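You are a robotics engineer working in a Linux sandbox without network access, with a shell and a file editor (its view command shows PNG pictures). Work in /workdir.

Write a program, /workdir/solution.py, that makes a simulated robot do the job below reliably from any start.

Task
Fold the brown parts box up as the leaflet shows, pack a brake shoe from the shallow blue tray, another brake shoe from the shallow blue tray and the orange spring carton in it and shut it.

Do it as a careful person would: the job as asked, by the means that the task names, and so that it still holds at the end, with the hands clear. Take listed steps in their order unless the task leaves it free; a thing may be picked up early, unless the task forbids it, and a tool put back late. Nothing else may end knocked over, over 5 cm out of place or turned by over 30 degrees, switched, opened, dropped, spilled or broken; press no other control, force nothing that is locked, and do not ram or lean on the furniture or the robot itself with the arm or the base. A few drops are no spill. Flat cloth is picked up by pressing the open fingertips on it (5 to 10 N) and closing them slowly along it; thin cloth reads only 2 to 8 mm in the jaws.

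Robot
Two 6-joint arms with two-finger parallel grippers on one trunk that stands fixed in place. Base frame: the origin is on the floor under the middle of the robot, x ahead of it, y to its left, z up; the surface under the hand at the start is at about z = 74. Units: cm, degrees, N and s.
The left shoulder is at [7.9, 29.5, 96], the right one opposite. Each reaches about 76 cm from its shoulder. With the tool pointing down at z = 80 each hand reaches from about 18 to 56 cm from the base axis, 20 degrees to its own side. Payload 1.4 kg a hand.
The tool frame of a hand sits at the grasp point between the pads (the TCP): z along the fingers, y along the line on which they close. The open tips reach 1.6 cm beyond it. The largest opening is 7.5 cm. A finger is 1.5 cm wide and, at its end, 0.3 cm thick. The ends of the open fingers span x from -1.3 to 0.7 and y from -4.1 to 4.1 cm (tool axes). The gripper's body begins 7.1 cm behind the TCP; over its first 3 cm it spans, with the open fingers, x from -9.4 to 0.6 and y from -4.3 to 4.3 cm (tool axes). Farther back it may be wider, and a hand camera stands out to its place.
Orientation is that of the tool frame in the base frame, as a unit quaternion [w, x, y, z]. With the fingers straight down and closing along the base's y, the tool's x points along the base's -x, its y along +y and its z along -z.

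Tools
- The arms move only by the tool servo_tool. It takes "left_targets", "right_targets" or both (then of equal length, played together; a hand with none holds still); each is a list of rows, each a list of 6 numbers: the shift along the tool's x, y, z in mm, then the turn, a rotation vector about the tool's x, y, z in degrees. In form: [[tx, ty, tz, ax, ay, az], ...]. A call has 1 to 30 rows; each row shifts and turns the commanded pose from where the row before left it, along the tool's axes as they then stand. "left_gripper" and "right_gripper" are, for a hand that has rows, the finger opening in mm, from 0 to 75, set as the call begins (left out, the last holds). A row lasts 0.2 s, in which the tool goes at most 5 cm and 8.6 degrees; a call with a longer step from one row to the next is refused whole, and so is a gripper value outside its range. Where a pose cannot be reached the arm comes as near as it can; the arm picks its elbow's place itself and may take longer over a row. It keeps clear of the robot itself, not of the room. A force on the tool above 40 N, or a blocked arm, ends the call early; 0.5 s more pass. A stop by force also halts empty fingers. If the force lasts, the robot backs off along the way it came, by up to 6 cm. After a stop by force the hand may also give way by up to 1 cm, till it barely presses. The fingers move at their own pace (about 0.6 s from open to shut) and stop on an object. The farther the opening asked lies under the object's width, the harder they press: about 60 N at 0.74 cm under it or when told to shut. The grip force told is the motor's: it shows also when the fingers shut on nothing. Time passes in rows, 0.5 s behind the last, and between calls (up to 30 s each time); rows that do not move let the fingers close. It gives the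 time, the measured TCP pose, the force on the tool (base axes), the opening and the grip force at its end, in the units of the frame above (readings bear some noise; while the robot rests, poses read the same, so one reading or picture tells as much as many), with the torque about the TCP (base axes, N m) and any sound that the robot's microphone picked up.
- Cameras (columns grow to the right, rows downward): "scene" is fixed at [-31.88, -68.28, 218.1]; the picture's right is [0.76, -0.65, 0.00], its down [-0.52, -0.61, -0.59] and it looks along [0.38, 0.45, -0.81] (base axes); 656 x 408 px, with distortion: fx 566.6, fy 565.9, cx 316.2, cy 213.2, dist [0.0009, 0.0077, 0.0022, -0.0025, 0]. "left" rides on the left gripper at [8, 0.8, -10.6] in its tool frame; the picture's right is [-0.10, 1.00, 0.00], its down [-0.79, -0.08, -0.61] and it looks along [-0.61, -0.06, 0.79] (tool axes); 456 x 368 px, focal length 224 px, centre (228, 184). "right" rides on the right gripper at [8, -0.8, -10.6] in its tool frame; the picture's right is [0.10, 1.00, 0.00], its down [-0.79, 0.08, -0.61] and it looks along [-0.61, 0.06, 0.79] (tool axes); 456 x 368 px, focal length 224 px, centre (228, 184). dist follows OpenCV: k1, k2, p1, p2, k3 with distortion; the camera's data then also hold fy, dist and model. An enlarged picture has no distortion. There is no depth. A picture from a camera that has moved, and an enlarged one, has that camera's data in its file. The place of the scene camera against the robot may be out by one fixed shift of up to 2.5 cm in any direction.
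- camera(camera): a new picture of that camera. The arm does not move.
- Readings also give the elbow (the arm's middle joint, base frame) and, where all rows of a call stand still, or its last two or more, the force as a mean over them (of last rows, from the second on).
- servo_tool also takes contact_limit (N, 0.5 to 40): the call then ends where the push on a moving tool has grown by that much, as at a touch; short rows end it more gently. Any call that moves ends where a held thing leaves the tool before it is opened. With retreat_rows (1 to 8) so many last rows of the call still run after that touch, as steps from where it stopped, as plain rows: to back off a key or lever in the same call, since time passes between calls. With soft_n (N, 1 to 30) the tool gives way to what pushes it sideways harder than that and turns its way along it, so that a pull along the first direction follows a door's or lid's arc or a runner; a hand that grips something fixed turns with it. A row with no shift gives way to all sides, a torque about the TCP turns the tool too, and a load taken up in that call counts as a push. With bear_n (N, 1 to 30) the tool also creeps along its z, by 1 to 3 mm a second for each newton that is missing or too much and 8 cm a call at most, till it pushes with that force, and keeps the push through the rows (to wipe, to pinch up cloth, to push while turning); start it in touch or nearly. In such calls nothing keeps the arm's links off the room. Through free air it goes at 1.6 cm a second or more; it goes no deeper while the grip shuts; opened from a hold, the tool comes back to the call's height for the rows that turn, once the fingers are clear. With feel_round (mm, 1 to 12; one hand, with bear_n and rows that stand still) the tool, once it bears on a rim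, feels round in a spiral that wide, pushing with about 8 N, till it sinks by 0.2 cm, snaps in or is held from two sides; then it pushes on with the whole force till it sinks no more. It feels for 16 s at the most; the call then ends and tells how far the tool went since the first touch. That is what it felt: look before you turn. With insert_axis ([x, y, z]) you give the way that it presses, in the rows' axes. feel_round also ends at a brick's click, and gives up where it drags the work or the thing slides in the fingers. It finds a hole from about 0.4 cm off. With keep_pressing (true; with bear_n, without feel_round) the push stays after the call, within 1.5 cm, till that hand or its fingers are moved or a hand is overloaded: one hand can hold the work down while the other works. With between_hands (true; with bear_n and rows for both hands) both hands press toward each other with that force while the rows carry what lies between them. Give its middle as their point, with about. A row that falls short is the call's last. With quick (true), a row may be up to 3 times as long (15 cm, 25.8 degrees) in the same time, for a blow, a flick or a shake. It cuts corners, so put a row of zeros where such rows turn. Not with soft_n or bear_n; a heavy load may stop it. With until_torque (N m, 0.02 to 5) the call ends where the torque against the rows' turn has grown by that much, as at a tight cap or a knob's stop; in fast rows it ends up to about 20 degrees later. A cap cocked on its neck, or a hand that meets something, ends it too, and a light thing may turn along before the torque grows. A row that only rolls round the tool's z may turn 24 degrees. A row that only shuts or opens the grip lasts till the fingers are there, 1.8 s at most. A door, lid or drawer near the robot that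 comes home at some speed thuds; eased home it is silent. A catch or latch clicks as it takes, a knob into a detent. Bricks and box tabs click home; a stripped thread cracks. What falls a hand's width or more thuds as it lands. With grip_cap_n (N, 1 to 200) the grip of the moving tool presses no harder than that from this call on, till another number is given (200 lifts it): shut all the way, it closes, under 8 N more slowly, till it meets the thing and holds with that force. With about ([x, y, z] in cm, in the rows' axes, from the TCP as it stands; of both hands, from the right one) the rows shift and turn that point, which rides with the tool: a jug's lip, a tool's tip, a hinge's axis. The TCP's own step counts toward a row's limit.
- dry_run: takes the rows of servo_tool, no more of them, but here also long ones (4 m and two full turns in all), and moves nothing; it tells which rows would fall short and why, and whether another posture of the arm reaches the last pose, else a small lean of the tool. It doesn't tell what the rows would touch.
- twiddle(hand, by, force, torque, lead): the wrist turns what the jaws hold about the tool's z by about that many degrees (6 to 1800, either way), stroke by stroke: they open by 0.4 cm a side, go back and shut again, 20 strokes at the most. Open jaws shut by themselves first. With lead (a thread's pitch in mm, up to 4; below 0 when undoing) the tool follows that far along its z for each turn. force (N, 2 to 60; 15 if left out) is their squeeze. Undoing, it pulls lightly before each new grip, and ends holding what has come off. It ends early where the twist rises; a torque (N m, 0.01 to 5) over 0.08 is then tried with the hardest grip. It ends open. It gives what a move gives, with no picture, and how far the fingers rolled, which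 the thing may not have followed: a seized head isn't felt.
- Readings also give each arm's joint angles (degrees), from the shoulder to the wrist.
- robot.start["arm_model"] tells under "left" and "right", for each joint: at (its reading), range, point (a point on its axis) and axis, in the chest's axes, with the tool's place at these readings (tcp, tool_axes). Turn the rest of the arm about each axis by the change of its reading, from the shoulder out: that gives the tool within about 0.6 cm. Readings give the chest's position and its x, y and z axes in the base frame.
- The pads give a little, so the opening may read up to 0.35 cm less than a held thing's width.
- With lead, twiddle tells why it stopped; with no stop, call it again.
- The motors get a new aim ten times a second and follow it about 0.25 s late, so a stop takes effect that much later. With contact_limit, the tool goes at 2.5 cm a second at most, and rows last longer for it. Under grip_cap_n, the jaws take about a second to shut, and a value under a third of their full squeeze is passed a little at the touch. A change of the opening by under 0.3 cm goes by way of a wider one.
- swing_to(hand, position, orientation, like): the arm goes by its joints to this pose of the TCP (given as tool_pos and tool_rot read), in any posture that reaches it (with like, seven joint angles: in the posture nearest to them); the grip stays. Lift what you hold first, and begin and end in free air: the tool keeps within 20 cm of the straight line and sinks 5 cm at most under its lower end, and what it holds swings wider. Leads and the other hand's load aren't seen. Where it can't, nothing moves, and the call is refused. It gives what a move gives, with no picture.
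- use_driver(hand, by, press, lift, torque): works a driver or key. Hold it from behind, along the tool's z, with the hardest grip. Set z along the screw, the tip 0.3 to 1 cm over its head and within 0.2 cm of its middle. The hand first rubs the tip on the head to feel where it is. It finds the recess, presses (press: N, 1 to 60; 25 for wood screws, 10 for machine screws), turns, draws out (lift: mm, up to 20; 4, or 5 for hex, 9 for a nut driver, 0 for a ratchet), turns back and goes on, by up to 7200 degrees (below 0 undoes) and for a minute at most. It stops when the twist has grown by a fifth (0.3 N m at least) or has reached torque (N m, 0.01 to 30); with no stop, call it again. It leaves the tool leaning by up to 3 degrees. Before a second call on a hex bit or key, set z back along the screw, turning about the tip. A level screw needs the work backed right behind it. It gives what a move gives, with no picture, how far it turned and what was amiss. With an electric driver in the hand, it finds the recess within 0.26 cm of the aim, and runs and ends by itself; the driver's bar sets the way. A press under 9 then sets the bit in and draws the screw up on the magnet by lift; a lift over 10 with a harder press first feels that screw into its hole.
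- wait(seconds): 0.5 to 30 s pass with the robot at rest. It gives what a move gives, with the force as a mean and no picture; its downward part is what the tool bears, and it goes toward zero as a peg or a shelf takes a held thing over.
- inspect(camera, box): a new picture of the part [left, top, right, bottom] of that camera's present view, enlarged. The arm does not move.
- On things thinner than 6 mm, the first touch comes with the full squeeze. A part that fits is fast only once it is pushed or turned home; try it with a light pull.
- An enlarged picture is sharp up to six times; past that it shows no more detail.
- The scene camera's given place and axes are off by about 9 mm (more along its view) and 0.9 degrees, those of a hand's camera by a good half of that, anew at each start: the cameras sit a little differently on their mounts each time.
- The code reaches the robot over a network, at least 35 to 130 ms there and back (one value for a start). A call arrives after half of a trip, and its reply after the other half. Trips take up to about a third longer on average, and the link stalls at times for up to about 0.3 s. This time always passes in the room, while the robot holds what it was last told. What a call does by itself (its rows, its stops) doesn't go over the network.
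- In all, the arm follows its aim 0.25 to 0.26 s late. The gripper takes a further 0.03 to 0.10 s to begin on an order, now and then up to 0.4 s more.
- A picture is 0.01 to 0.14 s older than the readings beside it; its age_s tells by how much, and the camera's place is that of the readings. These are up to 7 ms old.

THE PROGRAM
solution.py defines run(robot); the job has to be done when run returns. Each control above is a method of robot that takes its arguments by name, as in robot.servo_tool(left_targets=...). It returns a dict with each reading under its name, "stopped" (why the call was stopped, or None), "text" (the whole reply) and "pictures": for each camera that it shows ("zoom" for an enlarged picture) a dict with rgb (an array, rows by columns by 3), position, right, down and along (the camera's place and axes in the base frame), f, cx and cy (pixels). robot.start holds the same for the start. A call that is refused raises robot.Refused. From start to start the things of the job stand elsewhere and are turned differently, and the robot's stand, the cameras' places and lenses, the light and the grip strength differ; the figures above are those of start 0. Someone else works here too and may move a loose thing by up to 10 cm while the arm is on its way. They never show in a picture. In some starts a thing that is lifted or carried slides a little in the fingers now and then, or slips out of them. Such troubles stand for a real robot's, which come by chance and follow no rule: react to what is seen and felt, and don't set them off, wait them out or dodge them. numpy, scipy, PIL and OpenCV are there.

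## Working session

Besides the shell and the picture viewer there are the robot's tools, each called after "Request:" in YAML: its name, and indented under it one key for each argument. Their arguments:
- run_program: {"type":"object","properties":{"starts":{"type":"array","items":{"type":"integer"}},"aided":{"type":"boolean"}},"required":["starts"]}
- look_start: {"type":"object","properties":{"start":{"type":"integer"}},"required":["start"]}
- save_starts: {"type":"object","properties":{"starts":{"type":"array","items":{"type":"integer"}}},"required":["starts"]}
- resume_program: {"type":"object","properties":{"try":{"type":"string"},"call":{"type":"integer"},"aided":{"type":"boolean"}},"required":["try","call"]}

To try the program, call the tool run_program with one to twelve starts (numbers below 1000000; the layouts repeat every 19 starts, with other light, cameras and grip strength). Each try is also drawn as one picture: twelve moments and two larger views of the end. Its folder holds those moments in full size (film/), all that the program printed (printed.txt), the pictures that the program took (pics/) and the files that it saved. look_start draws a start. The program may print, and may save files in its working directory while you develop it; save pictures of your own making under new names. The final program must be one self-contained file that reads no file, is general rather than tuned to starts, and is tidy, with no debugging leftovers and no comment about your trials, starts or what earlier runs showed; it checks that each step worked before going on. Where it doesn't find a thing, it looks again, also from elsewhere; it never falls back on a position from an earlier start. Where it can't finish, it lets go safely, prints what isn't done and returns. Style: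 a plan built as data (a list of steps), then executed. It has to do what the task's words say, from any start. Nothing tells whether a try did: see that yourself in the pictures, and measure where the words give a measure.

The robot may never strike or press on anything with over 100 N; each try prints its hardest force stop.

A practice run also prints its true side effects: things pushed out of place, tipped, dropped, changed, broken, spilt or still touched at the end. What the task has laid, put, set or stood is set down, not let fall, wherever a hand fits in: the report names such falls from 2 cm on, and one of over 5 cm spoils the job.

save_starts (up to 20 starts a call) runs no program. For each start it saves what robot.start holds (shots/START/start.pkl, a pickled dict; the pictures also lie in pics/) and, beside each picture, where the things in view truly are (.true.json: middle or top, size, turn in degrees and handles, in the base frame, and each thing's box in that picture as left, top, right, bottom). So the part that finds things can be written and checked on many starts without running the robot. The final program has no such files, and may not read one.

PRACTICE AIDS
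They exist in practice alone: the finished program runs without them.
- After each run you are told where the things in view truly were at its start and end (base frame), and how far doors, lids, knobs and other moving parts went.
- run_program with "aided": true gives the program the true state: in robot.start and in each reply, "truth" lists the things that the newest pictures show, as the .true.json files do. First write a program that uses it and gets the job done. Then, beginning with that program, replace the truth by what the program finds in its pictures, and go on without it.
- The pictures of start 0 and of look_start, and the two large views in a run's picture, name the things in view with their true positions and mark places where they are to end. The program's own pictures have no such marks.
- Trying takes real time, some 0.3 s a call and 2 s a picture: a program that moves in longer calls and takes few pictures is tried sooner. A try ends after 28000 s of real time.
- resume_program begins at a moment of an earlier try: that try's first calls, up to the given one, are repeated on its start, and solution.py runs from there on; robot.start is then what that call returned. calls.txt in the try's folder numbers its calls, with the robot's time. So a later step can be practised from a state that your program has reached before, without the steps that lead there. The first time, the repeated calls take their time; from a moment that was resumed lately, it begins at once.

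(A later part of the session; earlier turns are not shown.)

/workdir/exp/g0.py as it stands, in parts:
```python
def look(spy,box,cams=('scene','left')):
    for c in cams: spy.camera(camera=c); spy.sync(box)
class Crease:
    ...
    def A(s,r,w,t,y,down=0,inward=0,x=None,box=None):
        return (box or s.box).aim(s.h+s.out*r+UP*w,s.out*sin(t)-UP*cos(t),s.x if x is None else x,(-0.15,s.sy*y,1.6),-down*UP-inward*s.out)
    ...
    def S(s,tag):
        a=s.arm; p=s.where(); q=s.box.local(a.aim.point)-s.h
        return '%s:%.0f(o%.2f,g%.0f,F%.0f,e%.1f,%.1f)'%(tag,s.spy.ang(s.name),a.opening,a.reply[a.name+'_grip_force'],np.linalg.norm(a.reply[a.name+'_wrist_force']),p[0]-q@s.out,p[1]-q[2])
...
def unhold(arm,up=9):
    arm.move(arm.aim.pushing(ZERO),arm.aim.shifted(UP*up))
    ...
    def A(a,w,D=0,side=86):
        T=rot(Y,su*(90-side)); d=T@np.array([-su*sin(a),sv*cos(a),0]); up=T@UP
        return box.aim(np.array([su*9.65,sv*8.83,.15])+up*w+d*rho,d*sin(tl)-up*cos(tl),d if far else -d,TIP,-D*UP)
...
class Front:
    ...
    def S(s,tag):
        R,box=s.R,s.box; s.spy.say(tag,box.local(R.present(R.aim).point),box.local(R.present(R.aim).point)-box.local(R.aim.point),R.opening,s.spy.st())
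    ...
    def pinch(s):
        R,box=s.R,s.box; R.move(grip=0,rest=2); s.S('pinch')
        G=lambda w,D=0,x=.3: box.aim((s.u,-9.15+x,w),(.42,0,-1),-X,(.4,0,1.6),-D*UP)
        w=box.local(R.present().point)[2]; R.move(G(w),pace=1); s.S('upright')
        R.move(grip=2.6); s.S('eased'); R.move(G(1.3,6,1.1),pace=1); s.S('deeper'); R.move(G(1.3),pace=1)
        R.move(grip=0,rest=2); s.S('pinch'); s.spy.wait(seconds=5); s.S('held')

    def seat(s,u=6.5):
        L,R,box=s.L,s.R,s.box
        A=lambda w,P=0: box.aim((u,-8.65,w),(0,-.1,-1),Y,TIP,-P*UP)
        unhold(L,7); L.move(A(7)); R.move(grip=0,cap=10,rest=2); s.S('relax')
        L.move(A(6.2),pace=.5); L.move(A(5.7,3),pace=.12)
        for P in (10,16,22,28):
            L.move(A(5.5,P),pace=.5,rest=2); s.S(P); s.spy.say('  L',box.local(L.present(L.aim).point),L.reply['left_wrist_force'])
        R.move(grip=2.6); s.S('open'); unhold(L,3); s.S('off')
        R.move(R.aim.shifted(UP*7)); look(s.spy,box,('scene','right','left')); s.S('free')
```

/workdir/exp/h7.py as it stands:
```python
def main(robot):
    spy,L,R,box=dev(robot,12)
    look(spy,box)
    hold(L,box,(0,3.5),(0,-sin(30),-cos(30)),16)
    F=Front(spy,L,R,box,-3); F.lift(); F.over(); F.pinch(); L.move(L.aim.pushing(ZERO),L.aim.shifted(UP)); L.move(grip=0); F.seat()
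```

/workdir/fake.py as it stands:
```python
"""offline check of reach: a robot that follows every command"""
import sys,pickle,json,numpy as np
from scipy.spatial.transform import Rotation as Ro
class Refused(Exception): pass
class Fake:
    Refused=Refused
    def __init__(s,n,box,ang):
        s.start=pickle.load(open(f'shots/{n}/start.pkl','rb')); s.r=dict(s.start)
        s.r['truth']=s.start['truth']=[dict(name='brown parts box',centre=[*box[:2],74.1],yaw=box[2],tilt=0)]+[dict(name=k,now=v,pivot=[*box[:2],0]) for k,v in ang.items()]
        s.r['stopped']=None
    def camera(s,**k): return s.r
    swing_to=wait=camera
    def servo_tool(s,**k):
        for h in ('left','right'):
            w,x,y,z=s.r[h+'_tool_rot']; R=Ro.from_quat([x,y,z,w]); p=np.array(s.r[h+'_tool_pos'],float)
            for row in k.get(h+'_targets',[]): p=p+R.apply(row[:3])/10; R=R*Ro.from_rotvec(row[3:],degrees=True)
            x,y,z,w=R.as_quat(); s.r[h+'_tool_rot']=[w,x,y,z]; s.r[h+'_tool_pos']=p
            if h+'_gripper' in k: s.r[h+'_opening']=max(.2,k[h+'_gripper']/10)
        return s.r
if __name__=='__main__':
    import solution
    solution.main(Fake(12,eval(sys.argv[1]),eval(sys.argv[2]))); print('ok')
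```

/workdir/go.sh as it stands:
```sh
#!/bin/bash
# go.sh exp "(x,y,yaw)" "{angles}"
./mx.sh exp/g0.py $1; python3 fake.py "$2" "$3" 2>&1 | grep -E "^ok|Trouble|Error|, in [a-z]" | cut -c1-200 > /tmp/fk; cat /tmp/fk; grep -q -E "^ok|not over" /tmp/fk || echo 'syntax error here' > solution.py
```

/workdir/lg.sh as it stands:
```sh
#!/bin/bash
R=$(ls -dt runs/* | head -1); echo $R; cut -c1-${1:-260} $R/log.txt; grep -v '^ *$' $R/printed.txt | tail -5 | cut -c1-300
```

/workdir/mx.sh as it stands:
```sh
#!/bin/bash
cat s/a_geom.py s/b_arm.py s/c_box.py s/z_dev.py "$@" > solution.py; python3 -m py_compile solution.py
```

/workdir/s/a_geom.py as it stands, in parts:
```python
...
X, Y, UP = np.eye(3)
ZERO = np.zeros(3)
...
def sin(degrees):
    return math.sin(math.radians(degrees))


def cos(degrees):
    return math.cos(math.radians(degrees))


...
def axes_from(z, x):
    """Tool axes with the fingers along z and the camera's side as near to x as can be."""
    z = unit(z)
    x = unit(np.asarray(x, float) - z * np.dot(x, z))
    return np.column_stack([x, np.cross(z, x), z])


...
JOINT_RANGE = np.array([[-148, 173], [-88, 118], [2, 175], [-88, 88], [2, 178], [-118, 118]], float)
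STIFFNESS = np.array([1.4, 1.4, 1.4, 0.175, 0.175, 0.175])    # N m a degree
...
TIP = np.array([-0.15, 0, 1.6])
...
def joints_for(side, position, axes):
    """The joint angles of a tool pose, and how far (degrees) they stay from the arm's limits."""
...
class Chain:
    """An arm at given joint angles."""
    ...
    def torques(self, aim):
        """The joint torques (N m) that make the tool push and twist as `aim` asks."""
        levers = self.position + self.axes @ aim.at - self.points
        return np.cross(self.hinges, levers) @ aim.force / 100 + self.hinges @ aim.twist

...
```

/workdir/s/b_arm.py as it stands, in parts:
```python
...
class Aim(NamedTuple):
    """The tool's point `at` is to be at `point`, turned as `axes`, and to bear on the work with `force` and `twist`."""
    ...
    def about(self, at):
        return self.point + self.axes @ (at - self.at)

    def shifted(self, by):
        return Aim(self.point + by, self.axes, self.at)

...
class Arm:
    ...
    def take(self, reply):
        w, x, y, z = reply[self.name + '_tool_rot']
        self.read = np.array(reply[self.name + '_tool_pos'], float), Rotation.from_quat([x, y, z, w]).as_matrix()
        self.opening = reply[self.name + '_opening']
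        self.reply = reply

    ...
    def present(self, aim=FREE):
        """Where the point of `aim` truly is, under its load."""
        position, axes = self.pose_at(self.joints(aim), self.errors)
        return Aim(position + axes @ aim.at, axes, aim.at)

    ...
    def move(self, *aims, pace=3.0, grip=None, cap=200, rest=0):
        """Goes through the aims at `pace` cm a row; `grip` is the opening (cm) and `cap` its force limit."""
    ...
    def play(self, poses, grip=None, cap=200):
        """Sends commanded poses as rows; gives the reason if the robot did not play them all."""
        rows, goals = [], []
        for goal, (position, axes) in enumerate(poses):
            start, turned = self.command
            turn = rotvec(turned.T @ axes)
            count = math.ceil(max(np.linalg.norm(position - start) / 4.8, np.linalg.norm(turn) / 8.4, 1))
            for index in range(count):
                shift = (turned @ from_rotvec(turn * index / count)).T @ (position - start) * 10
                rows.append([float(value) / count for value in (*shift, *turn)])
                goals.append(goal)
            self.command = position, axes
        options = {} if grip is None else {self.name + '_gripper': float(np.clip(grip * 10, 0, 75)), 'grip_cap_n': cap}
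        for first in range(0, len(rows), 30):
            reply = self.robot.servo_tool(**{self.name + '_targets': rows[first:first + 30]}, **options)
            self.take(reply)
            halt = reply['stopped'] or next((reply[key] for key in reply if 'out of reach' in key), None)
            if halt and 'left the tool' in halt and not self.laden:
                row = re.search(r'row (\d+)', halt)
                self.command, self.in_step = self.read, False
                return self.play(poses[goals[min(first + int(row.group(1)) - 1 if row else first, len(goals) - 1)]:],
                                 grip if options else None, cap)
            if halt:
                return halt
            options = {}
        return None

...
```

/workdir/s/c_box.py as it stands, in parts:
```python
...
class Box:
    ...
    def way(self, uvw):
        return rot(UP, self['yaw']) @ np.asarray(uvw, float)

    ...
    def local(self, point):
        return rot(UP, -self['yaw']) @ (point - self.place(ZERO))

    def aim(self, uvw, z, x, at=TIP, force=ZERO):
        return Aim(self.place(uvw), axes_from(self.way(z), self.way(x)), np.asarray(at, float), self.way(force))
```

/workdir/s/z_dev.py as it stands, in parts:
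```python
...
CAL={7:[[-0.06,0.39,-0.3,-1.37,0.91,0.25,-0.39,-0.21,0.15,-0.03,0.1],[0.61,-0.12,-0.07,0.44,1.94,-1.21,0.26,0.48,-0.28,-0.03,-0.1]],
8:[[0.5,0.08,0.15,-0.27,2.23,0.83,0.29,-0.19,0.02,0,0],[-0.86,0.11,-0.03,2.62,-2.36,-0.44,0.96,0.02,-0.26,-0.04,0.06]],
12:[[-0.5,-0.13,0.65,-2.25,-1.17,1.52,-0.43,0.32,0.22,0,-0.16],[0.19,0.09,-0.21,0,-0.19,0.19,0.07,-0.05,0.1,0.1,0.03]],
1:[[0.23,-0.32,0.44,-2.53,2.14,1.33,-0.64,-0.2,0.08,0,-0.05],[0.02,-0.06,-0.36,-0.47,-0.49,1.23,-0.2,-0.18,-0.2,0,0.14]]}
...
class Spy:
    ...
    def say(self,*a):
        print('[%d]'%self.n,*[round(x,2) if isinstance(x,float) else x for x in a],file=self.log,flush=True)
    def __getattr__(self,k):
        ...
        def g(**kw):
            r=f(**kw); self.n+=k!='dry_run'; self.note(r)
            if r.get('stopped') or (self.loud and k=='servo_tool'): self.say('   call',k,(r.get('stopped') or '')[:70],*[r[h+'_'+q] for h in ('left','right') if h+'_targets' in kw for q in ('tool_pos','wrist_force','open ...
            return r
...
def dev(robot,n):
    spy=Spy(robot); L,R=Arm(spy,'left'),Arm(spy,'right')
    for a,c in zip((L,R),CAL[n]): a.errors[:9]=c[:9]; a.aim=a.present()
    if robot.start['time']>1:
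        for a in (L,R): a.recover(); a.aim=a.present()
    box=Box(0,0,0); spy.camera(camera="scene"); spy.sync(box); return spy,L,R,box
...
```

```bash
cd /workdir && ./lg.sh 220
```

```text
runs/069_start12
[10] (40, 20.7, 7) -3 0.42 7 +Y 1o 1o  - 1o 1o -Y 1? 1?  - 1? 1o -X+Y 1o  .  -  - 1o -X-Y 1o 2o  - 3o 1o
[10] (40, 20.7, 7) -3 0.42 3 +Y 1o 1o 1o 1o 1o -Y 1? 1? 1? 1? 1o -X+Y 1o 1o  - 1o 1o -X-Y 1o 1o 1o 1o 2o
[10] (40, 20.7, 7) -6 0.42 7 +Y 1o  .  -  . 1o -Y 1? 1?  - 1? 1o -X+Y  .  .  -  - 3o -X-Y 1o 2o  -  . 1o
[10] (40, 20.7, 7) -6 0.42 3 +Y 1o 1o 1o 1o 1o -Y 1? 1? 1? 1? 1o -X+Y 1o  .  -  . 1o -X-Y 1o 1o  .  . 1o
[10] (40, 20.7, 7) -3 0.75 7 +Y  .  .  -  . 1o -Y 1? 1?  - 1? 3o -X+Y  .  .  -  - 3o -X-Y  .  .  -  . 1o
[10] (40, 20.7, 7) -3 0.75 3 +Y 1o 1o 1o  . 1o -Y 1? 1? 1? 1? 1o -X+Y  .  .  -  . 3o -X-Y 1o 2o  .  . 1o
[10] (40, 20.7, 7) 5 0.42 -7 +Y  -  -  -  -  - -Y  -  -  -  -  - -X+Y  -  -  -  -  - -X-Y  -  -  -  -  -
[10] (36, 16, 0) -3 0.42 7 +Y 1o 1o  - 1o 1o -Y 1o  . 1? 1? 1o -X+Y 2o  .  -  . 3o -X-Y 1o 1o  -  . 1o
[10] (36, 16, 0) -3 0.42 3 +Y 1o 1o 1o 1o 1o -Y 1o 1o 1? 1? 1o -X+Y 1o 1o 1o  . 1o -X-Y 1o 1o 1o 1o 2o
[10] (36, 16, 0) -6 0.42 7 +Y 0b 0b  - 0b 1o -Y 1o 0b 1? 1? 1o -X+Y 0b 0b  - 3o 3o -X-Y 1o 2o  - 0b 1o
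[10] (36, 16, 0) -6 0.42 3 +Y 1o 1o 1o 1o 1o -Y 1o 1o 1? 1? 1o -X+Y 2o 0b 3o 0b 3o -X-Y 1o 1o 0b 0b 1o
[10] (36, 16, 0) -3 0.75 7 +Y  .  .  -  . 3o -Y  .  . 1? 1? 1o -X+Y  .  .  -  . 3o -X-Y  .  .  -  . 1o
[10] (36, 16, 0) -3 0.75 3 +Y 1o 1o  .  . 1o -Y 1o  . 1? 1? 1o -X+Y  .  . 3o  . 3o -X-Y 1o 2o  .  . 1o
[10] (36, 16, 0) 5 0.42 -7 +Y 1o 2o 1o 1o 2o -Y  -  -  - 1?  - -X+Y 1o 2o 1o 1o 2o -X-Y 2o 2o 1o 2o 2o
```

```bash
cd /workdir && python3 - <<'E'
s=open('exp/g0.py').read()
s=s.replace("box.aim((s.u,-9.15+x,w),(.42,0,-1)","box.aim((s.u,-9.15+x,w),(.65,0,-1)")
s=s.replace("box.aim((u,-8.65,w),(0,-.1,-1),Y,TIP,-P*UP)","box.aim((u,-8.55,w),(0,-.25,-1),Y-X,TIP,-P*UP)").replace("def seat(s,u=6.5)","def seat(s,u=6)")
open('exp/g0.py','w').write(s)
E
./go.sh exp/h7.py "(40,20.7,7)" "{'inner wall':21}"
```

```text
ok
```

Request:
resume_program:
  try: "066_start12"
  call: 218
  aided: true

```text
start 12: the program ran to its end; ended at 488 s after 37 calls; force stops 0; side effects: kit box front is still touched; kit box inner is still touched; picture: runs/070_start12/film.png
truly, at the start (base frame, cm): brown parts box middle [33.1, 17.9, 74.1], turned -4.0 degrees; brake shoe middle [37.2, -21.4, 75.4], turned 109.0 degrees; brown parts box inside top [33.1, 18.1, 74.3], turned -4.0 degrees; brake shoe middle [46.3, -18.7, 75.4], turned 102.0 degrees; orange spring carton middle [55.4, -16.1, 75.4], turned 102.0 degrees; green t-shirt middle [35.5, -53.3, 79.3], its own corners (two of the hem, then the upper outer ends) [[42.1, -52.4, 74.6], [40.9, -49.8, 74.5], [44.2, -53.5, 74.5], [37.7, -42.7, 79.8]], the middle of its top edge [32.3, -49.6, 84.7], 11% lying open; brown parts box front wall middle [32.4, 6.2, 74.1], turned to -0.0 degrees (shut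 90.0, open 0.0); large white tub middle [48.5, -54.0, 78.2], turned -90.0 degrees; brown parts box wall top middle [32.2, 3.3, 74.1], turned to -0.0 degrees (shut 90.0, open 0.0); brown parts box inner wall middle [32.0, 0.5, 74.1], turned to -0.0 degrees (shut 90.0, open 0.0); brown parts box left side middle [20.9, 18.7, 74.1], turned to 0.0 degrees (shut 90.0, open 0.0); brown parts box right front ear middle [44.5, 5.4, 74.1], turned to -0.0 degrees (shut 90.0, open 0.0); brown parts box right side middle [45.3, 17.1, 74.1], turned to 0.0 degrees (shut 90.0, open 0.0); brown parts box back wall middle [33.9, 29.6, 74.1], turned to -0.0 degrees (shut 90.0, open 0.0); red t-shirt middle [59.3, -53.4, 79.3], its own corners (two of the hem, then the upper outer ends) [[58.4, -46.9, 74.6], [55.8, -48.1, 74.5], [59.5, -44.8, 74.5], [48.7, -51.3, 79.8]], the middle of its top edge [55.6, -56.7, 84.7], 11% lying open; brown parts box left back ear middle [21.7, 30.4, 74.1], turned to 0.0 degrees (shut 90.0, open 0.0)
truly, at the end (base frame, cm): brown parts box middle [40.0, 20.7, 74.2], turned 7.0 degrees; brake shoe middle [37.2, -21.4, 75.4], turned 109.0 degrees; brown parts box inside top [40.0, 20.9, 74.3], turned 7.0 degrees; brake shoe middle [46.3, -18.7, 75.4], turned 102.0 degrees; orange spring carton middle [55.4, -16.1, 75.4], turned 102.0 degrees; brown parts box inner wall middle [41.0, 12.2, 77.1], turned to 121.6 degrees (shut 90.0, open 0.0); brown parts box front wall middle [41.1, 11.6, 76.7], turned to 90.6 degrees (shut 90.0, open 0.0); brown parts box left front ear middle [34.3, 11.1, 76.8], turned to 90.0 degrees (shut 90.0, open 0.0); brown parts box wall top middle [41.1, 11.9, 79.4], turned to 57.7 degrees (shut 90.0, open 0.0); brown parts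 box right front ear middle [47.8, 12.7, 76.8], turned to 90.0 degrees (shut 90.0, open 0.0); brown parts box right back ear middle [45.8, 30.4, 76.8], turned to 87.5 degrees (shut 90.0, open 0.0); brown parts box left side middle [30.4, 19.5, 76.7], turned to 87.9 degrees (shut 90.0, open 0.0); brown parts box left back ear middle [32.1, 28.9, 76.8], turned to 85.3 degrees (shut 90.0, open 0.0); brown parts box right side middle [49.7, 21.8, 76.7], turned to 87.9 degrees (shut 90.0, open 0.0); brown parts box back wall middle [38.7, 32.3, 74.2], turned to 0.1 degrees (shut 90.0, open 0.0); brown parts box lid middle [37.3, 43.5, 74.2], turned to -0.1 degrees (shut 90.0, open 0.0)
truly, parts that move: brown parts box front wall turns from 90 (shut) to 0 (open) degrees: -0 at the start, -0 to 90.6 on the way, 90.6 at the end; brown parts box wall top turns from 90 (shut) to 0 (open) degrees: -0 at the start, -0.6 to 57.7 on the way, 57.7 at the end; brown parts box inner wall turns from 90 (shut) to 0 (open) degrees: -0 at the start, -0 to 125.5 on the way, 121.6 at the end; brown parts box left side turns from 90 (shut) to 0 (open) degrees: 0 at the start, 0 to 87.9 on the way, 87.9 at the end; brown parts box right front ear turns from 90 (shut) to 0 (open) degrees: -0 at the start, -0 to 91.7 on the way, 90 at the end; brown parts box right side turns from 90 (shut) to 0 (open) degrees: 0 at the start, 0 to 87.9 on the way, 87.9 at the end; brown parts box back wall turns from 90 (shut) to 0 (open) degrees: -0 at the start, -0 to 0.1 on the way, 0.1 at the end; brown parts box left back ear turns from 90 (shut) to 0 (open) degrees: 0 at the start, 0 to 85.3 on the way, 85.3 at the end
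```

```bash
cd /workdir && ./lg.sh 220 | sed -E 's/ (lbe|rbe|lfe|rfe)\??=[0-9-]+//g' | tail -n +8
```

```text
[24] upright [-3.07 -8.39  4.08] [-0.07  0.46 -0.01] 1.78 [40.0, 20.7, 74.1] 7.0 t0 LS=85 RS=86 FW=90 WT=27 IW=119
[25] eased [-2.85 -8.2   4.44] [0.15 0.65 0.35] 2.64 [40.0, 20.7, 74.1] 7.0 t0 LS=86 RS=86 FW=88 WT=20 IW=109
[26] deeper [-2.88 -7.91  1.9 ] [0.12 0.14 0.6 ] 2.68 [40.0, 20.7, 74.1] 7.0 t0 LS=87 RS=87 FW=90 WT=28 IW=126
[28] pinch [-2.68 -9.01  1.81] [ 0.32 -0.16  0.51] 0.82 [40.0, 20.7, 74.1] 7.0 t0 LS=88 RS=88 FW=91 WT=56 IW=123
[29] held [-2.68 -9.01  1.81] [ 0.32 -0.16  0.51] 0.82 [40.0, 20.7, 74.1] 7.0 t0 LS=88 RS=88 FW=91 WT=57 IW=122
TROUBLE the left arm was halted: row 1 (row 1: the arm would meet the other arm; short by 1.1 cm and 4.0 degrees) [('run', 435), ('main', 576), ('seat', 566), ('move', 233)]
```

```bash
cd /workdir && python3 - <<'E'
s=open('exp/g0.py').read()
s=s.replace("unhold(L,7); L.move(A(7));","L.move(L.aim.shifted(box.way((2,0,2))),A(8).shifted(box.way((-3,12,0))),A(7));")
open('exp/g0.py','w').write(s)
E
./go.sh exp/h7.py "(40,20.7,7)" "{'inner wall':21}"
```

```text
ok
```

Request:
resume_program:
  try: "066_start12"
  call: 218
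  aided: true

```text
start 12: the program ran to its end; ended at 503 s after 46 calls; force stops 0; side effects: kit box front is still touched; kit box inner is still touched; picture: runs/071_start12/film.png
truly, at the start (base frame, cm): brown parts box middle [33.1, 17.9, 74.1], turned -4.0 degrees; brake shoe middle [37.2, -21.4, 75.4], turned 109.0 degrees; brown parts box inside top [33.1, 18.1, 74.3], turned -4.0 degrees; brake shoe middle [46.3, -18.7, 75.4], turned 102.0 degrees; orange spring carton middle [55.4, -16.1, 75.4], turned 102.0 degrees; green t-shirt middle [35.5, -53.3, 79.3], its own corners (two of the hem, then the upper outer ends) [[42.1, -52.4, 74.6], [40.9, -49.8, 74.5], [44.2, -53.5, 74.5], [37.7, -42.7, 79.8]], the middle of its top edge [32.3, -49.6, 84.7], 11% lying open; brown parts box front wall middle [32.4, 6.2, 74.1], turned to -0.0 degrees (shut 90.0, open 0.0); large white tub middle [48.5, -54.0, 78.2], turned -90.0 degrees; brown parts box wall top middle [32.2, 3.3, 74.1], turned to -0.0 degrees (shut 90.0, open 0.0); brown parts box inner wall middle [32.0, 0.5, 74.1], turned to -0.0 degrees (shut 90.0, open 0.0); brown parts box left side middle [20.9, 18.7, 74.1], turned to 0.0 degrees (shut 90.0, open 0.0); brown parts box right front ear middle [44.5, 5.4, 74.1], turned to -0.0 degrees (shut 90.0, open 0.0); brown parts box right side middle [45.3, 17.1, 74.1], turned to 0.0 degrees (shut 90.0, open 0.0); brown parts box back wall middle [33.9, 29.6, 74.1], turned to -0.0 degrees (shut 90.0, open 0.0); red t-shirt middle [59.3, -53.4, 79.3], its own corners (two of the hem, then the upper outer ends) [[58.4, -46.9, 74.6], [55.8, -48.1, 74.5], [59.5, -44.8, 74.5], [48.7, -51.3, 79.8]], the middle of its top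 edge [55.6, -56.7, 84.7], 11% lying open; brown parts box left back ear middle [21.7, 30.4, 74.1], turned to 0.0 degrees (shut 90.0, open 0.0)
truly, at the end (base frame, cm): brown parts box middle [39.5, 19.4, 77.7], turned 8.0 degrees; brake shoe middle [37.2, -21.4, 75.4], turned 109.0 degrees; brown parts box inside top [39.5, 19.5, 77.8], turned 8.0 degrees; brake shoe middle [46.3, -18.7, 75.4], turned 102.0 degrees; orange spring carton middle [55.4, -16.1, 75.4], turned 102.0 degrees; brown parts box inner wall middle [40.4, 12.5, 82.3], turned to 101.9 degrees (shut 90.0, open 0.0); brown parts box wall top middle [40.6, 11.1, 84.3], turned to 46.0 degrees (shut 90.0, open 0.0); brown parts box front wall middle [40.7, 10.6, 81.6], turned to 87.5 degrees (shut 90.0, open 0.0); brown parts box left front ear middle [33.8, 10.1, 81.6], turned to 89.4 degrees (shut 90.0, open 0.0); brown parts box left side middle [29.8, 18.4, 80.3], turned to 87.9 degrees (shut 90.0, open 0.0); brown parts box right side middle [49.1, 21.0, 80.3], turned to 87.9 degrees (shut 90.0, open 0.0); brown parts box left back ear middle [31.4, 27.7, 79.1], turned to 85.3 degrees (shut 90.0, open 0.0); brown parts box right back ear middle [45.1, 29.4, 79.1], turned to 87.5 degrees (shut 90.0, open 0.0); brown parts box back wall middle [38.0, 30.9, 76.1], turned to 1.7 degrees (shut 90.0, open 0.0); box leaflet middle [69.3, 20.6, 87.3], turned -82.0 degrees; brown parts box lid middle [36.5, 41.9, 75.2], turned to 1.8 degrees (shut 90.0, open 0.0)
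truly, parts that move: brown parts box front wall turns from 90 (shut) to 0 (open) degrees: -0 at the start, -0 to 90.7 on the way, 87.5 at the end; brown parts box wall top turns from 90 (shut) to 0 (open) degrees: -0 at the start, -0.6 to 58.8 on the way, 46 at the end; brown parts box inner wall turns from 90 (shut) to 0 (open) degrees: -0 at the start, -0 to 124.6 on the way, 101.9 at the end; brown parts box left side turns from 90 (shut) to 0 (open) degrees: 0 at the start, 0 to 87.9 on the way, 87.9 at the end; brown parts box right front ear turns from 90 (shut) to 0 (open) degrees: -0 at the start, -0 to 91.6 on the way, 89.4 at the end; brown parts box right side turns from 90 (shut) to 0 (open) degrees: 0 at the start, 0 to 87.9 on the way, 87.9 at the end; brown parts box back wall turns from 90 (shut) to 0 (open) degrees: -0 at the start, -1 to 1.7 on the way, 1.7 at the end; brown parts box left back ear turns from 90 (shut) to 0 (open) degrees: 0 at the start, 0 to 85.3 on the way, 85.3 at the end
```

```bash
cd /workdir && ./lg.sh 220 | sed -E 's/ (lbe|rbe|lfe|rfe)\??=[0-9-]+//g' | tail -n +12
```

```text
[29] pinch [-2.33 -8.58  2.82] [0.67 0.27 1.52] 0.81 [40.0, 21.1, 74.2] 7.0 t0 LS=87 RS=87 FW=91 WT=53 IW=125
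[30] held [-2.33 -8.58  2.82] [0.67 0.27 1.52] 0.81 [40.0, 21.1, 74.2] 7.0 t0 LS=88 RS=88 FW=91 WT=56 IW=123
[34] relax [-2.33 -8.6   2.75] [0.67 0.25 1.45] 0.89 [40.1, 21.1, 74.2] 7.0 t0 LS=88 RS=88 FW=90 WT=58 IW=121
[37] 10 [-2.33 -8.6   2.75] [0.67 0.25 1.45] 0.89 [40.1, 21.1, 74.2] 7.0 t0 LS=88 RS=88 FW=90 WT=58 IW=121
[37]   L [ 7.38 -8.96  8.  ] [0.1, 0.7, 0.0]
[38] 16 [-2.33 -8.6   2.75] [0.67 0.25 1.45] 0.89 [40.1, 21.1, 74.2] 7.0 t0 LS=88 RS=88 FW=90 WT=58 IW=121
[38]   L [ 6.88 -8.53  6.24] [0.5, -0.1, 1.1]
[39] 22 [-2.33 -8.6   2.75] [0.67 0.25 1.45] 0.89 [40.1, 21.1, 74.2] 7.0 t0 LS=88 RS=88 FW=90 WT=58 IW=120
[39]   L [ 6.85 -8.4   6.03] [-1.1, 1.4, 5.0]
[40] 28 [-2.33 -8.6   2.75] [0.67 0.25 1.45] 0.89 [40.1, 21.1, 74.2] 7.0 t0 LS=88 RS=88 FW=90 WT=59 IW=120
[40]   L [ 7.16 -8.55  6.35] [2.6, -0.7, 13.8]
[41] open [-2.26 -8.18  2.7 ] [0.74 0.67 1.4 ] 2.59 [40.1, 21.1, 74.2] 7.0 t0 LS=88 RS=88 FW=88 WT=58 IW=98
[42] off [-2.26 -8.18  2.7 ] [0.74 0.67 1.4 ] 2.59 [40.1, 21.0, 74.2] 7.0 t0 LS=88 RS=88 FW=88 WT=51 IW=100
[46] free [-2.44 -7.84  7.68] [-0.   -0.25 -0.62] 2.62 [39.5, 19.4, 77.7] 8.0 t8 BW=2 LS=88 RS=88 FW=88 WT=46 IW=102 LID=2
```

```bash
cd /workdir && ./lg.sh 200 | sed -E 's/ (lbe|rbe|lfe|rfe)\??=[0-9-]+//g' | sed -n 8,12p; python3 - <<'E'
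s=open('s/b_arm.py').read()
s=s.replace('''            if halt and 'left the tool' in halt and not self.laden:
                row = re.search(r'row (\\d+)', halt)
                self.command, self.in_step = self.read, False
''','''            if reply['stopped']:
                for arm in (self, self.other):
                    arm.take(reply)
                    arm.command, arm.in_step = arm.read, False
            if halt and 'left the tool' in halt and not self.laden:
                row = re.search(r'row (\\d+)', halt)
                if self.other.aim.force.any():
                    self.other.move()
''')
open('s/b_arm.py','w').write(s)
s=open('s/z_dev.py').read()
s=s.replace("    for a,c in zip((L,R),CAL[n])","    L.other,R.other=R,L\n    for a,c in zip((L,R),CAL[n])").replace("(r.get('stopped') or '')[:70]","(r.get('stopped') or '')[:130]")
open('s/z_dev.py','w').write(s)
E
./go.sh exp/h7.py "(40,20.7,7)" "{'inner wall':21}"
```

```text
[24] upright [-3.03 -8.36  4.09] [-0.03  0.49 -0.04] 1.84 [40.0, 20.7, 74.1] 7.0 t0 LS=85 RS=86 FW=90 WT=26 IW=118
[25] eased [-2.82 -8.16  4.57] [0.18 0.69 0.44] 2.6 [40.0, 20.7, 74.1] 7.0 t0 LS=85 RS=86 FW=88 WT=16 IW=111
[26] deeper [-2.65 -7.94  2.97] [0.35 0.11 1.67] 2.67 [40.0, 20.7, 74.1] 7.0 t0 LS=86 RS=86 FW=90 WT=24 IW=122
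[27]    call servo_tool stopped in row 2 (right hand): the held thing left the tool; the comma [37.96, 12.6, 78.78] [0.4, 0.1, 0.6] 2.59 [40.1, 20.7, 74.1] 7.0 t0 LS=86 RS=86 FW=9
[29] pinch [-2.33 -8.58  2.82] [0.67 0.27 1.52] 0.81 [40.0, 21.1, 74.2] 7.0 t0 LS=87 RS=87 FW=91 WT=53 IW=125
ok
```

Request:
resume_program:
  try: "066_start12"
  call: 218
  aided: true

```text
start 12: the program ran to its end; ended at 502 s after 45 calls; force stops 0; side effects: kit box front is still touched; kit box inner is still touched; picture: runs/072_start12/film.png
truly, at the start (base frame, cm): brown parts box middle [33.1, 17.9, 74.1], turned -4.0 degrees; brake shoe middle [37.2, -21.4, 75.4], turned 109.0 degrees; brown parts box inside top [33.1, 18.1, 74.3], turned -4.0 degrees; brake shoe middle [46.3, -18.7, 75.4], turned 102.0 degrees; orange spring carton middle [55.4, -16.1, 75.4], turned 102.0 degrees; green t-shirt middle [35.5, -53.3, 79.3], its own corners (two of the hem, then the upper outer ends) [[42.1, -52.4, 74.6], [40.9, -49.8, 74.5], [44.2, -53.5, 74.5], [37.7, -42.7, 79.8]], the middle of its top edge [32.3, -49.6, 84.7], 11% lying open; brown parts box front wall middle [32.4, 6.2, 74.1], turned to -0.0 degrees (shut 90.0, open 0.0); large white tub middle [48.5, -54.0, 78.2], turned -90.0 degrees; brown parts box wall top middle [32.2, 3.3, 74.1], turned to -0.0 degrees (shut 90.0, open 0.0); brown parts box inner wall middle [32.0, 0.5, 74.1], turned to -0.0 degrees (shut 90.0, open 0.0); brown parts box left side middle [20.9, 18.7, 74.1], turned to 0.0 degrees (shut 90.0, open 0.0); brown parts box right front ear middle [44.5, 5.4, 74.1], turned to -0.0 degrees (shut 90.0, open 0.0); brown parts box right side middle [45.3, 17.1,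 74.1], turned to 0.0 degrees (shut 90.0, open 0.0); brown parts box back wall middle [33.9, 29.6, 74.1], turned to -0.0 degrees (shut 90.0, open 0.0); red t-shirt middle [59.3, -53.4, 79.3], its own corners (two of the hem, then the upper outer ends) [[58.4, -46.9, 74.6], [55.8, -48.1, 74.5], [59.5, -44.8, 74.5], [48.7, -51.3, 79.8]], the middle of its top edge [55.6, -56.7, 84.7], 11% lying open; brown parts box left back ear middle [21.7, 30.4, 74.1], turned to 0.0 degrees (shut 90.0, open 0.0)
truly, at the end (base frame, cm): brown parts box middle [39.5, 19.0, 78.2], turned 5.0 degrees; brake shoe middle [37.2, -21.4, 75.4], turned 109.0 degrees; brake shoe middle [46.3, -18.7, 75.4], turned 102.0 degrees; orange spring carton middle [55.4, -16.1, 75.4], turned 102.0 degrees; brown parts box inner wall middle [40.4, 11.9, 82.3], turned to 90.3 degrees (shut 90.0, open 0.0); brown parts box front wall middle [40.6, 10.2, 81.9], turned to 87.6 degrees (shut 90.0, open 0.0); brown parts box wall top middle [40.7, 10.7, 84.5], turned to 63.7 degrees (shut 90.0, open 0.0); brown parts box left front ear middle [33.8, 10.0, 82.5], turned to 89.4 degrees (shut 90.0, open 0.0); brown parts box right side middle [49.3, 20.2, 79.8], turned to 88.8 degrees (shut 90.0, open 0.0); brown parts box left side middle [30.0, 18.5, 81.5], turned to 88.8 degrees (shut 90.0, open 0.0); brown parts box right back ear middle [45.6, 28.7, 79.0], turned to 87.5 degrees (shut 90.0, open 0.0); brown parts box left back ear middle [32.0, 27.7, 80.2], turned to 85.3 degrees (shut 90.0, open 0.0); brown parts box back wall middle [38.3, 30.5, 76.7], turned to 1.5 degrees (shut 90.0, open 0.0); box leaflet middle [69.3, 20.6, 87.3], turned -82.0 degrees; brown parts box lid middle [37.3, 41.7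, 75.8], turned to 1.6 degrees (shut 90.0, open 0.0); brown parts box right lid wing middle [48.3, 43.0, 74.8], turned to 0.2 degrees (shut 90.0, open 0.0)
truly, parts that move: brown parts box front wall turns from 90 (shut) to 0 (open) degrees: -0 at the start, -0 to 90.6 on the way, 87.6 at the end; brown parts box wall top turns from 90 (shut) to 0 (open) degrees: -0 at the start, -0.6 to 84.4 on the way, 63.7 at the end; brown parts box inner wall turns from 90 (shut) to 0 (open) degrees: -0 at the start, -0 to 123.9 on the way, 90.3 at the end; brown parts box left side turns from 90 (shut) to 0 (open) degrees: 0 at the start, 0 to 88.8 on the way, 88.8 at the end; brown parts box right front ear turns from 90 (shut) to 0 (open) degrees: -0 at the start, -0 to 91.6 on the way, 89.4 at the end; brown parts box right side turns from 90 (shut) to 0 (open) degrees: 0 at the start, 0 to 88.8 on the way, 88.8 at the end; brown parts box back wall turns from 90 (shut) to 0 (open) degrees: -0 at the start, -0.5 to 1.5 on the way, 1.5 at the end; brown parts box left back ear turns from 90 (shut) to 0 (open) degrees: 0 at the start, 0 to 85.3 on the way, 85.3 at the end
```

```bash
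cd /workdir && ./lg.sh 220 | sed -E 's/ (lbe|rbe|lfe|rfe)\??=[0-9-]+//g' | tail -n +10
```

```text
[26] deeper [-2.74 -7.88  2.91] [0.26 0.17 1.61] 2.65 [40.0, 20.7, 74.1] 7.0 t0 LS=86 RS=86 FW=90 WT=24 IW=123
[28] pinch [-2.51 -8.94  2.47] [ 0.49 -0.09  1.17] 0.78 [40.0, 20.7, 74.1] 7.0 t0 LS=88 RS=88 FW=91 WT=55 IW=124
[29] held [-2.51 -8.94  2.47] [ 0.49 -0.09  1.17] 0.78 [40.0, 20.7, 74.1] 7.0 t0 LS=88 RS=88 FW=91 WT=57 IW=122
[33] relax [-2.51 -8.93  2.47] [ 0.49 -0.08  1.17] 0.88 [40.0, 20.7, 74.1] 7.0 t0 LS=88 RS=88 FW=90 WT=58 IW=121
[36] 10 [-2.51 -8.93  2.47] [ 0.49 -0.08  1.17] 0.88 [40.0, 20.7, 74.2] 7.0 t0 LS=88 RS=88 FW=90 WT=59 IW=120
[36]   L [ 5.85 -8.46  5.65] [0.4, -0.9, 10.9]
[37] 16 [-2.51 -8.93  2.47] [ 0.49 -0.08  1.17] 0.88 [40.0, 20.7, 74.2] 7.0 t0 LS=88 RS=88 FW=90 WT=60 IW=120
[37]   L [ 5.83 -8.49  5.64] [-0.4, 0.0, 16.7]
[38] 22 [-2.51 -8.93  2.47] [ 0.49 -0.08  1.17] 0.88 [40.0, 20.7, 74.2] 7.0 t0 LS=88 RS=88 FW=90 WT=61 IW=119
[38]   L [ 5.76 -8.45  5.63] [1.0, 0.1, 23.0]
[39] 28 [-2.51 -8.93  2.47] [ 0.49 -0.08  1.17] 0.88 [40.0, 20.7, 74.2] 7.0 t0 LS=88 RS=88 FW=90 WT=61 IW=118
[39]   L [ 5.8  -8.5   5.53] [0.0, 0.4, 28.2]
[40] open [-2.51 -8.85  2.04] [ 0.49 -0.    0.74] 2.56 [40.0, 20.7, 74.2] 7.0 t0 LS=89 RS=89 FW=89 WT=84 IW=81
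[41] off [-2.51 -8.85  2.04] [ 0.49 -0.    0.74] 2.56 [40.1, 20.5, 74.2] 7.0 t0 LS=89 RS=89 FW=88 WT=68 IW=89
[45] free [-2.33 -7.87  7.59] [-0.22 -0.59 -0.71] 2.59 [39.5, 19.0, 78.2] 5.0 t9 LS=89 RS=89 FW=88 WT=64 IW=90 LID=2
```

```bash
cd /workdir && python3 - <<'E'
s=open('exp/g0.py').read()
a=s.index("        for P in (10,16,22,28):")
s=s[:a]+'''        for P in (18,26):
            L.move(A(5.5,P),pace=.5,rest=2); s.S(P); s.spy.say('  L',box.local(L.present(L.aim).point),L.reply['left_wrist_force'])
            R.move(grip=2.0); s.S('open'); R.move(grip=0,cap=20,rest=2); s.S('shut'); s.spy.say(R.reply['text'][-300:])
        R.move(grip=3.6); s.S('open'); unhold(L,3); s.S('off')
        R.move(R.aim.shifted(UP*7)); look(s.spy,box,('scene','right','left')); s.S('free')
'''
s=s.replace(" R.move(grip=0,cap=10,rest=2); s.S('relax')","")
open('exp/g0.py','w').write(s)
E
./go.sh exp/h7.py "(40,20.7,7)" "{'inner wall':21}"
```

```text
ok
```

Request:
resume_program:
  try: "066_start12"
  call: 218
  aided: true

```text
start 12: the program ran to its end; ended at 505 s after 46 calls; force stops 0; side effects: none; picture: runs/073_start12/film.png
truly, at the start (base frame, cm): brown parts box middle [33.1, 17.9, 74.1], turned -4.0 degrees; brake shoe middle [37.2, -21.4, 75.4], turned 109.0 degrees; brown parts box inside top [33.1, 18.1, 74.3], turned -4.0 degrees; brake shoe middle [46.3, -18.7, 75.4], turned 102.0 degrees; orange spring carton middle [55.4, -16.1, 75.4], turned 102.0 degrees; green t-shirt middle [35.5, -53.3, 79.3], its own corners (two of the hem, then the upper outer ends) [[42.1, -52.4, 74.6], [40.9, -49.8, 74.5], [44.2, -53.5, 74.5], [37.7, -42.7, 79.8]], the middle of its top edge [32.3, -49.6, 84.7], 11% lying open; brown parts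 box front wall middle [32.4, 6.2, 74.1], turned to -0.0 degrees (shut 90.0, open 0.0); large white tub middle [48.5, -54.0, 78.2], turned -90.0 degrees; brown parts box wall top middle [32.2, 3.3, 74.1], turned to -0.0 degrees (shut 90.0, open 0.0); brown parts box inner wall middle [32.0, 0.5, 74.1], turned to -0.0 degrees (shut 90.0, open 0.0); brown parts box left side middle [20.9, 18.7, 74.1], turned to 0.0 degrees (shut 90.0, open 0.0); brown parts box right front ear middle [44.5, 5.4, 74.1], turned to -0.0 degrees (shut 90.0, open 0.0); brown parts box right side middle [45.3, 17.1, 74.1], turned to 0.0 degrees (shut 90.0, open 0.0); brown parts box back wall middle [33.9, 29.6, 74.1], turned to -0.0 degrees (shut 90.0, open 0.0); red t-shirt middle [59.3, -53.4, 79.3], its own corners (two of the hem, then the upper outer ends) [[58.4, -46.9, 74.6], [55.8, -48.1, 74.5], [59.5, -44.8, 74.5], [48.7, -51.3, 79.8]], the middle of its top edge [55.6, -56.7, 84.7], 11% lying open; brown parts box left back ear middle [21.7, 30.4, 74.1], turned to 0.0 degrees (shut 90.0, open 0.0)
truly, at the end (base frame, cm): brown parts box middle [40.1, 20.7, 74.2], turned 6.0 degrees; brake shoe middle [37.2, -21.4, 75.4], turned 109.0 degrees; brown parts box inside top [40.1, 20.9, 74.3], turned 6.0 degrees; brake shoe middle [46.3, -18.7, 75.4], turned 102.0 degrees; orange spring carton middle [55.4, -16.1, 75.4], turned 102.0 degrees; brown parts box wall top middle [41.1, 11.9, 79.3], turned to 83.2 degrees (shut 90.0, open 0.0); brown parts box left front ear middle [34.4, 11.2, 76.8], turned to 89.6 degrees (shut 90.0, open 0.0); brown parts box inner wall middle [41.0, 12.3, 76.8], turned to 95.9 degrees (shut 90.0, open 0.0); brown parts box front wall middle [41.1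, 11.6, 76.7], turned to 89.5 degrees (shut 90.0, open 0.0); brown parts box right side middle [49.7, 21.8, 76.7], turned to 88.9 degrees (shut 90.0, open 0.0); brown parts box left side middle [30.5, 19.6, 76.7], turned to 88.9 degrees (shut 90.0, open 0.0); brown parts box right back ear middle [45.9, 30.4, 76.8], turned to 87.5 degrees (shut 90.0, open 0.0); brown parts box left back ear middle [32.3, 29.0, 76.8], turned to 85.3 degrees (shut 90.0, open 0.0); brown parts box back wall middle [38.8, 32.4, 74.2], turned to -0.1 degrees (shut 90.0, open 0.0); box leaflet middle [69.3, 20.6, 87.3], turned -82.0 degrees; shallow blue tray middle [46.3, -18.7, 74.5], turned 106.0 degrees
truly, parts that move: brown parts box front wall turns from 90 (shut) to 0 (open) degrees: -0 at the start, -0 to 90.6 on the way, 89.5 at the end; brown parts box wall top turns from 90 (shut) to 0 (open) degrees: -0 at the start, -0.6 to 83.2 on the way, 83.2 at the end; brown parts box inner wall turns from 90 (shut) to 0 (open) degrees: -0 at the start, -0 to 124.1 on the way, 95.9 at the end; brown parts box left side turns from 90 (shut) to 0 (open) degrees: 0 at the start, 0 to 88.9 on the way, 88.9 at the end; brown parts box right front ear turns from 90 (shut) to 0 (open) degrees: -0 at the start, -0 to 91.9 on the way, 89.6 at the end; brown parts box right side turns from 90 (shut) to 0 (open) degrees: 0 at the start, 0 to 88.9 on the way, 88.9 at the end; brown parts box back wall turns from 90 (shut) to 0 (open) degrees: -0 at the start, -0.5 to 0.1 on the way, -0.1 at the end; brown parts box left back ear turns from 90 (shut) to 0 (open) degrees: 0 at the start, 0 to 85.3 on the way, 85.3 at the end
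```

```bash
cd /workdir && ./lg.sh 220 | sed -E 's/ (lbe|rbe|lfe|rfe)\??=[0-9-]+//g' | tail -n +11
```

```text
[28] pinch [-2.48 -8.97  2.55] [ 0.52 -0.12  1.25] 0.85 [40.0, 20.7, 74.1] 7.0 t0 LS=87 RS=87 FW=91 WT=54 IW=124
[29] held [-2.48 -8.97  2.55] [ 0.52 -0.12  1.25] 0.85 [40.0, 20.7, 74.1] 7.0 t0 LS=88 RS=88 FW=91 WT=57 IW=122
[35] 18 [-2.48 -8.97  2.55] [ 0.52 -0.12  1.25] 0.85 [40.0, 20.7, 74.2] 7.0 t0 LS=88 RS=88 FW=90 WT=58 IW=121
[35]   L [ 5.76 -8.49  5.69] [0.6, 0.6, 18.9]
[36] open [-2.4  -8.46  2.56] [0.6  0.39 1.26] 2.02 [40.0, 20.7, 74.2] 7.0 t0 LS=88 RS=88 FW=90 WT=60 IW=100
[37] shut [-2.43 -8.9   2.38] [ 0.57 -0.05  1.08] 0.86 [40.1, 20.8, 74.2] 6.0 t0 LS=88 RS=88 FW=90 WT=69 IW=111
[37] ight_grip_force: 35.7
right_joint angles: [57.3, 52.5, 0.0, 76.9, 26.5, 115.6, 45.6]
right_elbow: [18.39, -10.51, 112.21]
right joints allow a turn about the tool's z of: [70.0, -170.0]
chest position: [-0.01, -0.0, 96.01]
chest axes: [[1.0, 0.0, 0.0003], [0.0, 1.0, 0.0001], [-0.0003, -0.0001, 1.0]]
[38] 26 [-2.43 -8.9   2.38] [ 0.57 -0.05  1.08] 0.86 [40.1, 20.8, 74.2] 6.0 t0 LS=88 RS=88 FW=90 WT=69 IW=111
[38]   L [ 5.68 -8.37  5.56] [-0.5, 0.8, 28.3]
[39] open [-2.5  -8.84  2.36] [0.5  0.01 1.06] 1.97 [40.1, 20.8, 74.2] 6.0 t0 LS=88 RS=88 FW=90 WT=70 IW=105
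[40] shut [-2.8  -8.92  1.88] [ 0.2  -0.07  0.58] 0.89 [40.1, 20.7, 74.2] 6.0 t0 LS=88 RS=88 FW=90 WT=72 IW=108
[40] ight_grip_force: 27.0
right_joint angles: [57.3, 52.7, 0.0, 77.6, 26.1, 114.8, 45.8]
right_elbow: [18.75, -10.65, 112.05]
right joints allow a turn about the tool's z of: [70.0, -170.0]
chest position: [-0.02, -0.0, 96.01]
chest axes: [[1.0, 0.0, 0.0005], [0.0, 1.0, 0.0001], [-0.0005, -0.0001, 1.0]]
[41]    SOUND heard click, click
[41] open [-2.82 -8.94  1.74] [ 0.18 -0.09  0.44] 3.58 [40.1, 20.7, 74.2] 6.0 t0 LS=89 RS=89 FW=90 WT=83 IW=96
[42] off [-2.82 -8.94  1.74] [ 0.18 -0.09  0.44] 3.58 [40.1, 20.7, 74.2] 6.0 t0 LS=89 RS=89 FW=90 WT=83 IW=96
[46] free [-2.91 -9.02  8.04] [ 0.1  -0.15 -0.26] 3.58 [40.1, 20.7, 74.2] 6.0 t0 LS=89 RS=89 FW=90 WT=83 IW=96
```

```bash
cd /workdir
cat > /tmp/m.py <<'E'
exec(open('s/a_geom.py').read())
# max roll tilt vs rho (grip distance from left base) and gamma (angle of panel's out direction from radial)
def ok(rho,g,t,sx,lam=0,M=.6):
    out=np.array([cos(g),sin(g),0]); ax=np.cross(out,UP); z=out*sin(t)-UP*cos(t); x=ax*sx
    z2=z*cos(lam)+x*sin(lam)
    R=axes_from(z2,x); tip=np.array([6+rho,30,74.15])-1.7*z
    a=Aim(tip,R,TIP,-5*UP,ax*M); q,room=joints_for(1,a.about(ZERO),R)
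    if room<2: return False
    q2=q+Chain(1,q).torques(a)/STIFFNESS
    return min((q2-JOINT_RANGE[:,0]).min(),(JOINT_RANGE[:,1]-q2).min())>0
print('rho  '+' '.join('%7d'%g for g in range(0,181,15)))
for rho in range(14,55,4):
    row=[]
    for g in range(0,181,15):
        r=[]
        for sx in (1,-1):
            t=-1
            while t<80 and ok(rho,g,t+1,sx): t+=1
            r.append(t)
        row.append('%3d/%3d'%tuple(r))
    print('%3d  '%rho+' '.join(row))
E
python3 /tmp/m.py; cat exp/lay2.py | head -40
```

```text
rho        0      15      30      45      60      75      90     105     120     135     150     165     180
import pickle
__name__='x'
exec(open('exp/lay.py').read())
ims=[]
for n in range(19):
    pic=pickle.load(open(f'shots/{n}/start.pkl','rb'))['pictures']['scene']
    Y,X=np.meshgrid((225-np.arange(450))/3+10,(290-np.arange(300))/3)
    c=(np.stack([X,Y,0*X+74],-1)-pic['position'])@np.array([pic['right'],pic['down'],pic['along']]).T
    c[...,2]=np.maximum(c[...,2],1)
    im=cv2.remap(pic['rgb'][...,::-1].copy(),(pic['f']*c[...,0]/c[...,2]+pic['cx']).astype('f4'),(pic['f']*c[...,1]/c[...,2]+pic['cy']).astype('f4'),cv2.INTER_AREA)
    for x in range(0,100,10):
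        for y in range(-60,90,10): cv2.circle(im,(int(255-3*y),int(290-3*x)),1,(0,0,255) if x in(0,50) or y==0 else (0,255,0),-1)
    cv2.putText(im,str(n),(5,20),0,0.7,(255,0,255),2); ims.append(im)
ims.append(np.full_like(im,255))
cv2.imwrite('v/a.png',np.vstack([np.hstack(ims[i:i+4]) for i in range(0,20,4)]))Traceback (most recent call last):
  File "/tmp/m.py", line 18, in <module>
    while t<80 and ok(rho,g,t+1,sx): t+=1
                   ~~^^^^^^^^^^^^^^
  File "/tmp/m.py", line 7, in ok
    a=Aim(tip,R,TIP,-5*UP,ax*M); q,room=joints_for(1,a.about(ZERO),R)
      ^^^
NameError: name 'Aim' is not defined
```

```bash
cd /workdir && sed -i "1s#.*#exec(open('s/a_geom.py').read()+open('s/b_arm.py').read())#" /tmp/m.py && python3 /tmp/m.py; python3 exp/lay2.py > /dev/null 2>&1
```

```text
rho        0      15      30      45      60      75      90     105     120     135     150     165     180
 14   10/ 10   7/ 14   5/ 25  -1/ 80  -1/ 80  -1/ 80  -1/ 80  -1/ 80  -1/ 76  -1/ 72  72/ 69  69/ 68  68/ 68
 18   18/ 18  15/ 23  14/ 80  -1/ 80  -1/ 80  -1/ 80  -1/ 80  -1/ 75  -1/ 70  -1/ 65  65/ 62  61/ 60  60/ 60
 22   25/ 25  22/ 32  16/ 80  -1/ 80  -1/ 80  -1/ 80  -1/ 78  -1/ 70  -1/ 64  -1/ 58  57/ 54  54/ 53  52/ 52
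 26   34/ 34  31/ 45  15/ 77  -1/ 80  -1/ 80  -1/ 80  -1/ 74  -1/ 65  -1/ 57  -1/ 51  51/ 48  47/ 46  46/ 46
 30   46/ 46  41/ 56  13/ 72  -1/ 80  -1/ 80  -1/ 80  -1/ 71  -1/ 60  -1/ 51  -1/ 45  44/ 41  41/ 39  39/ 39
 34   53/ 53  52/ 60  10/ 72  -1/ 80  -1/ 80  -1/ 80  -1/ 67  -1/ 54  -1/ 44  -1/ 38  38/ 34  34/ 33  33/ 33
 38   57/ 57  56/ 63   8/ 74  -1/ 80  -1/ 80  -1/ 78  -1/ 63  -1/ 47  -1/ 36  -1/ 30  32/ 27  28/ 26  26/ 26
 42   61/ 61  61/ 67   6/ 76  -1/ 80  -1/ 80  -1/ 77  -1/ 55  -1/ 37  -1/ 27  -1/ 22  25/ 20  22/ 19  20/ 20
 46   66/ 66  65/ 71   4/ 79  -1/ 80  -1/ 80  -1/ 72  -1/ 39  -1/ 19  -1/ 13  -1/ 11  19/ 11  15/ 12  13/ 13
 50   70/ 70  70/ 75   2/ 80  -1/ -1  -1/ -1  -1/ -1  -1/ -1  -1/ -1  -1/ -1  -1/ -1  11/  1   8/  3   5/  5
 54   -1/ -1  -1/ -1   0/ -1  -1/ -1  -1/ -1  -1/ -1  -1/ -1  -1/ -1  -1/ -1  -1/ -1   2/ -1  -1/ -1  -1/ -1
```

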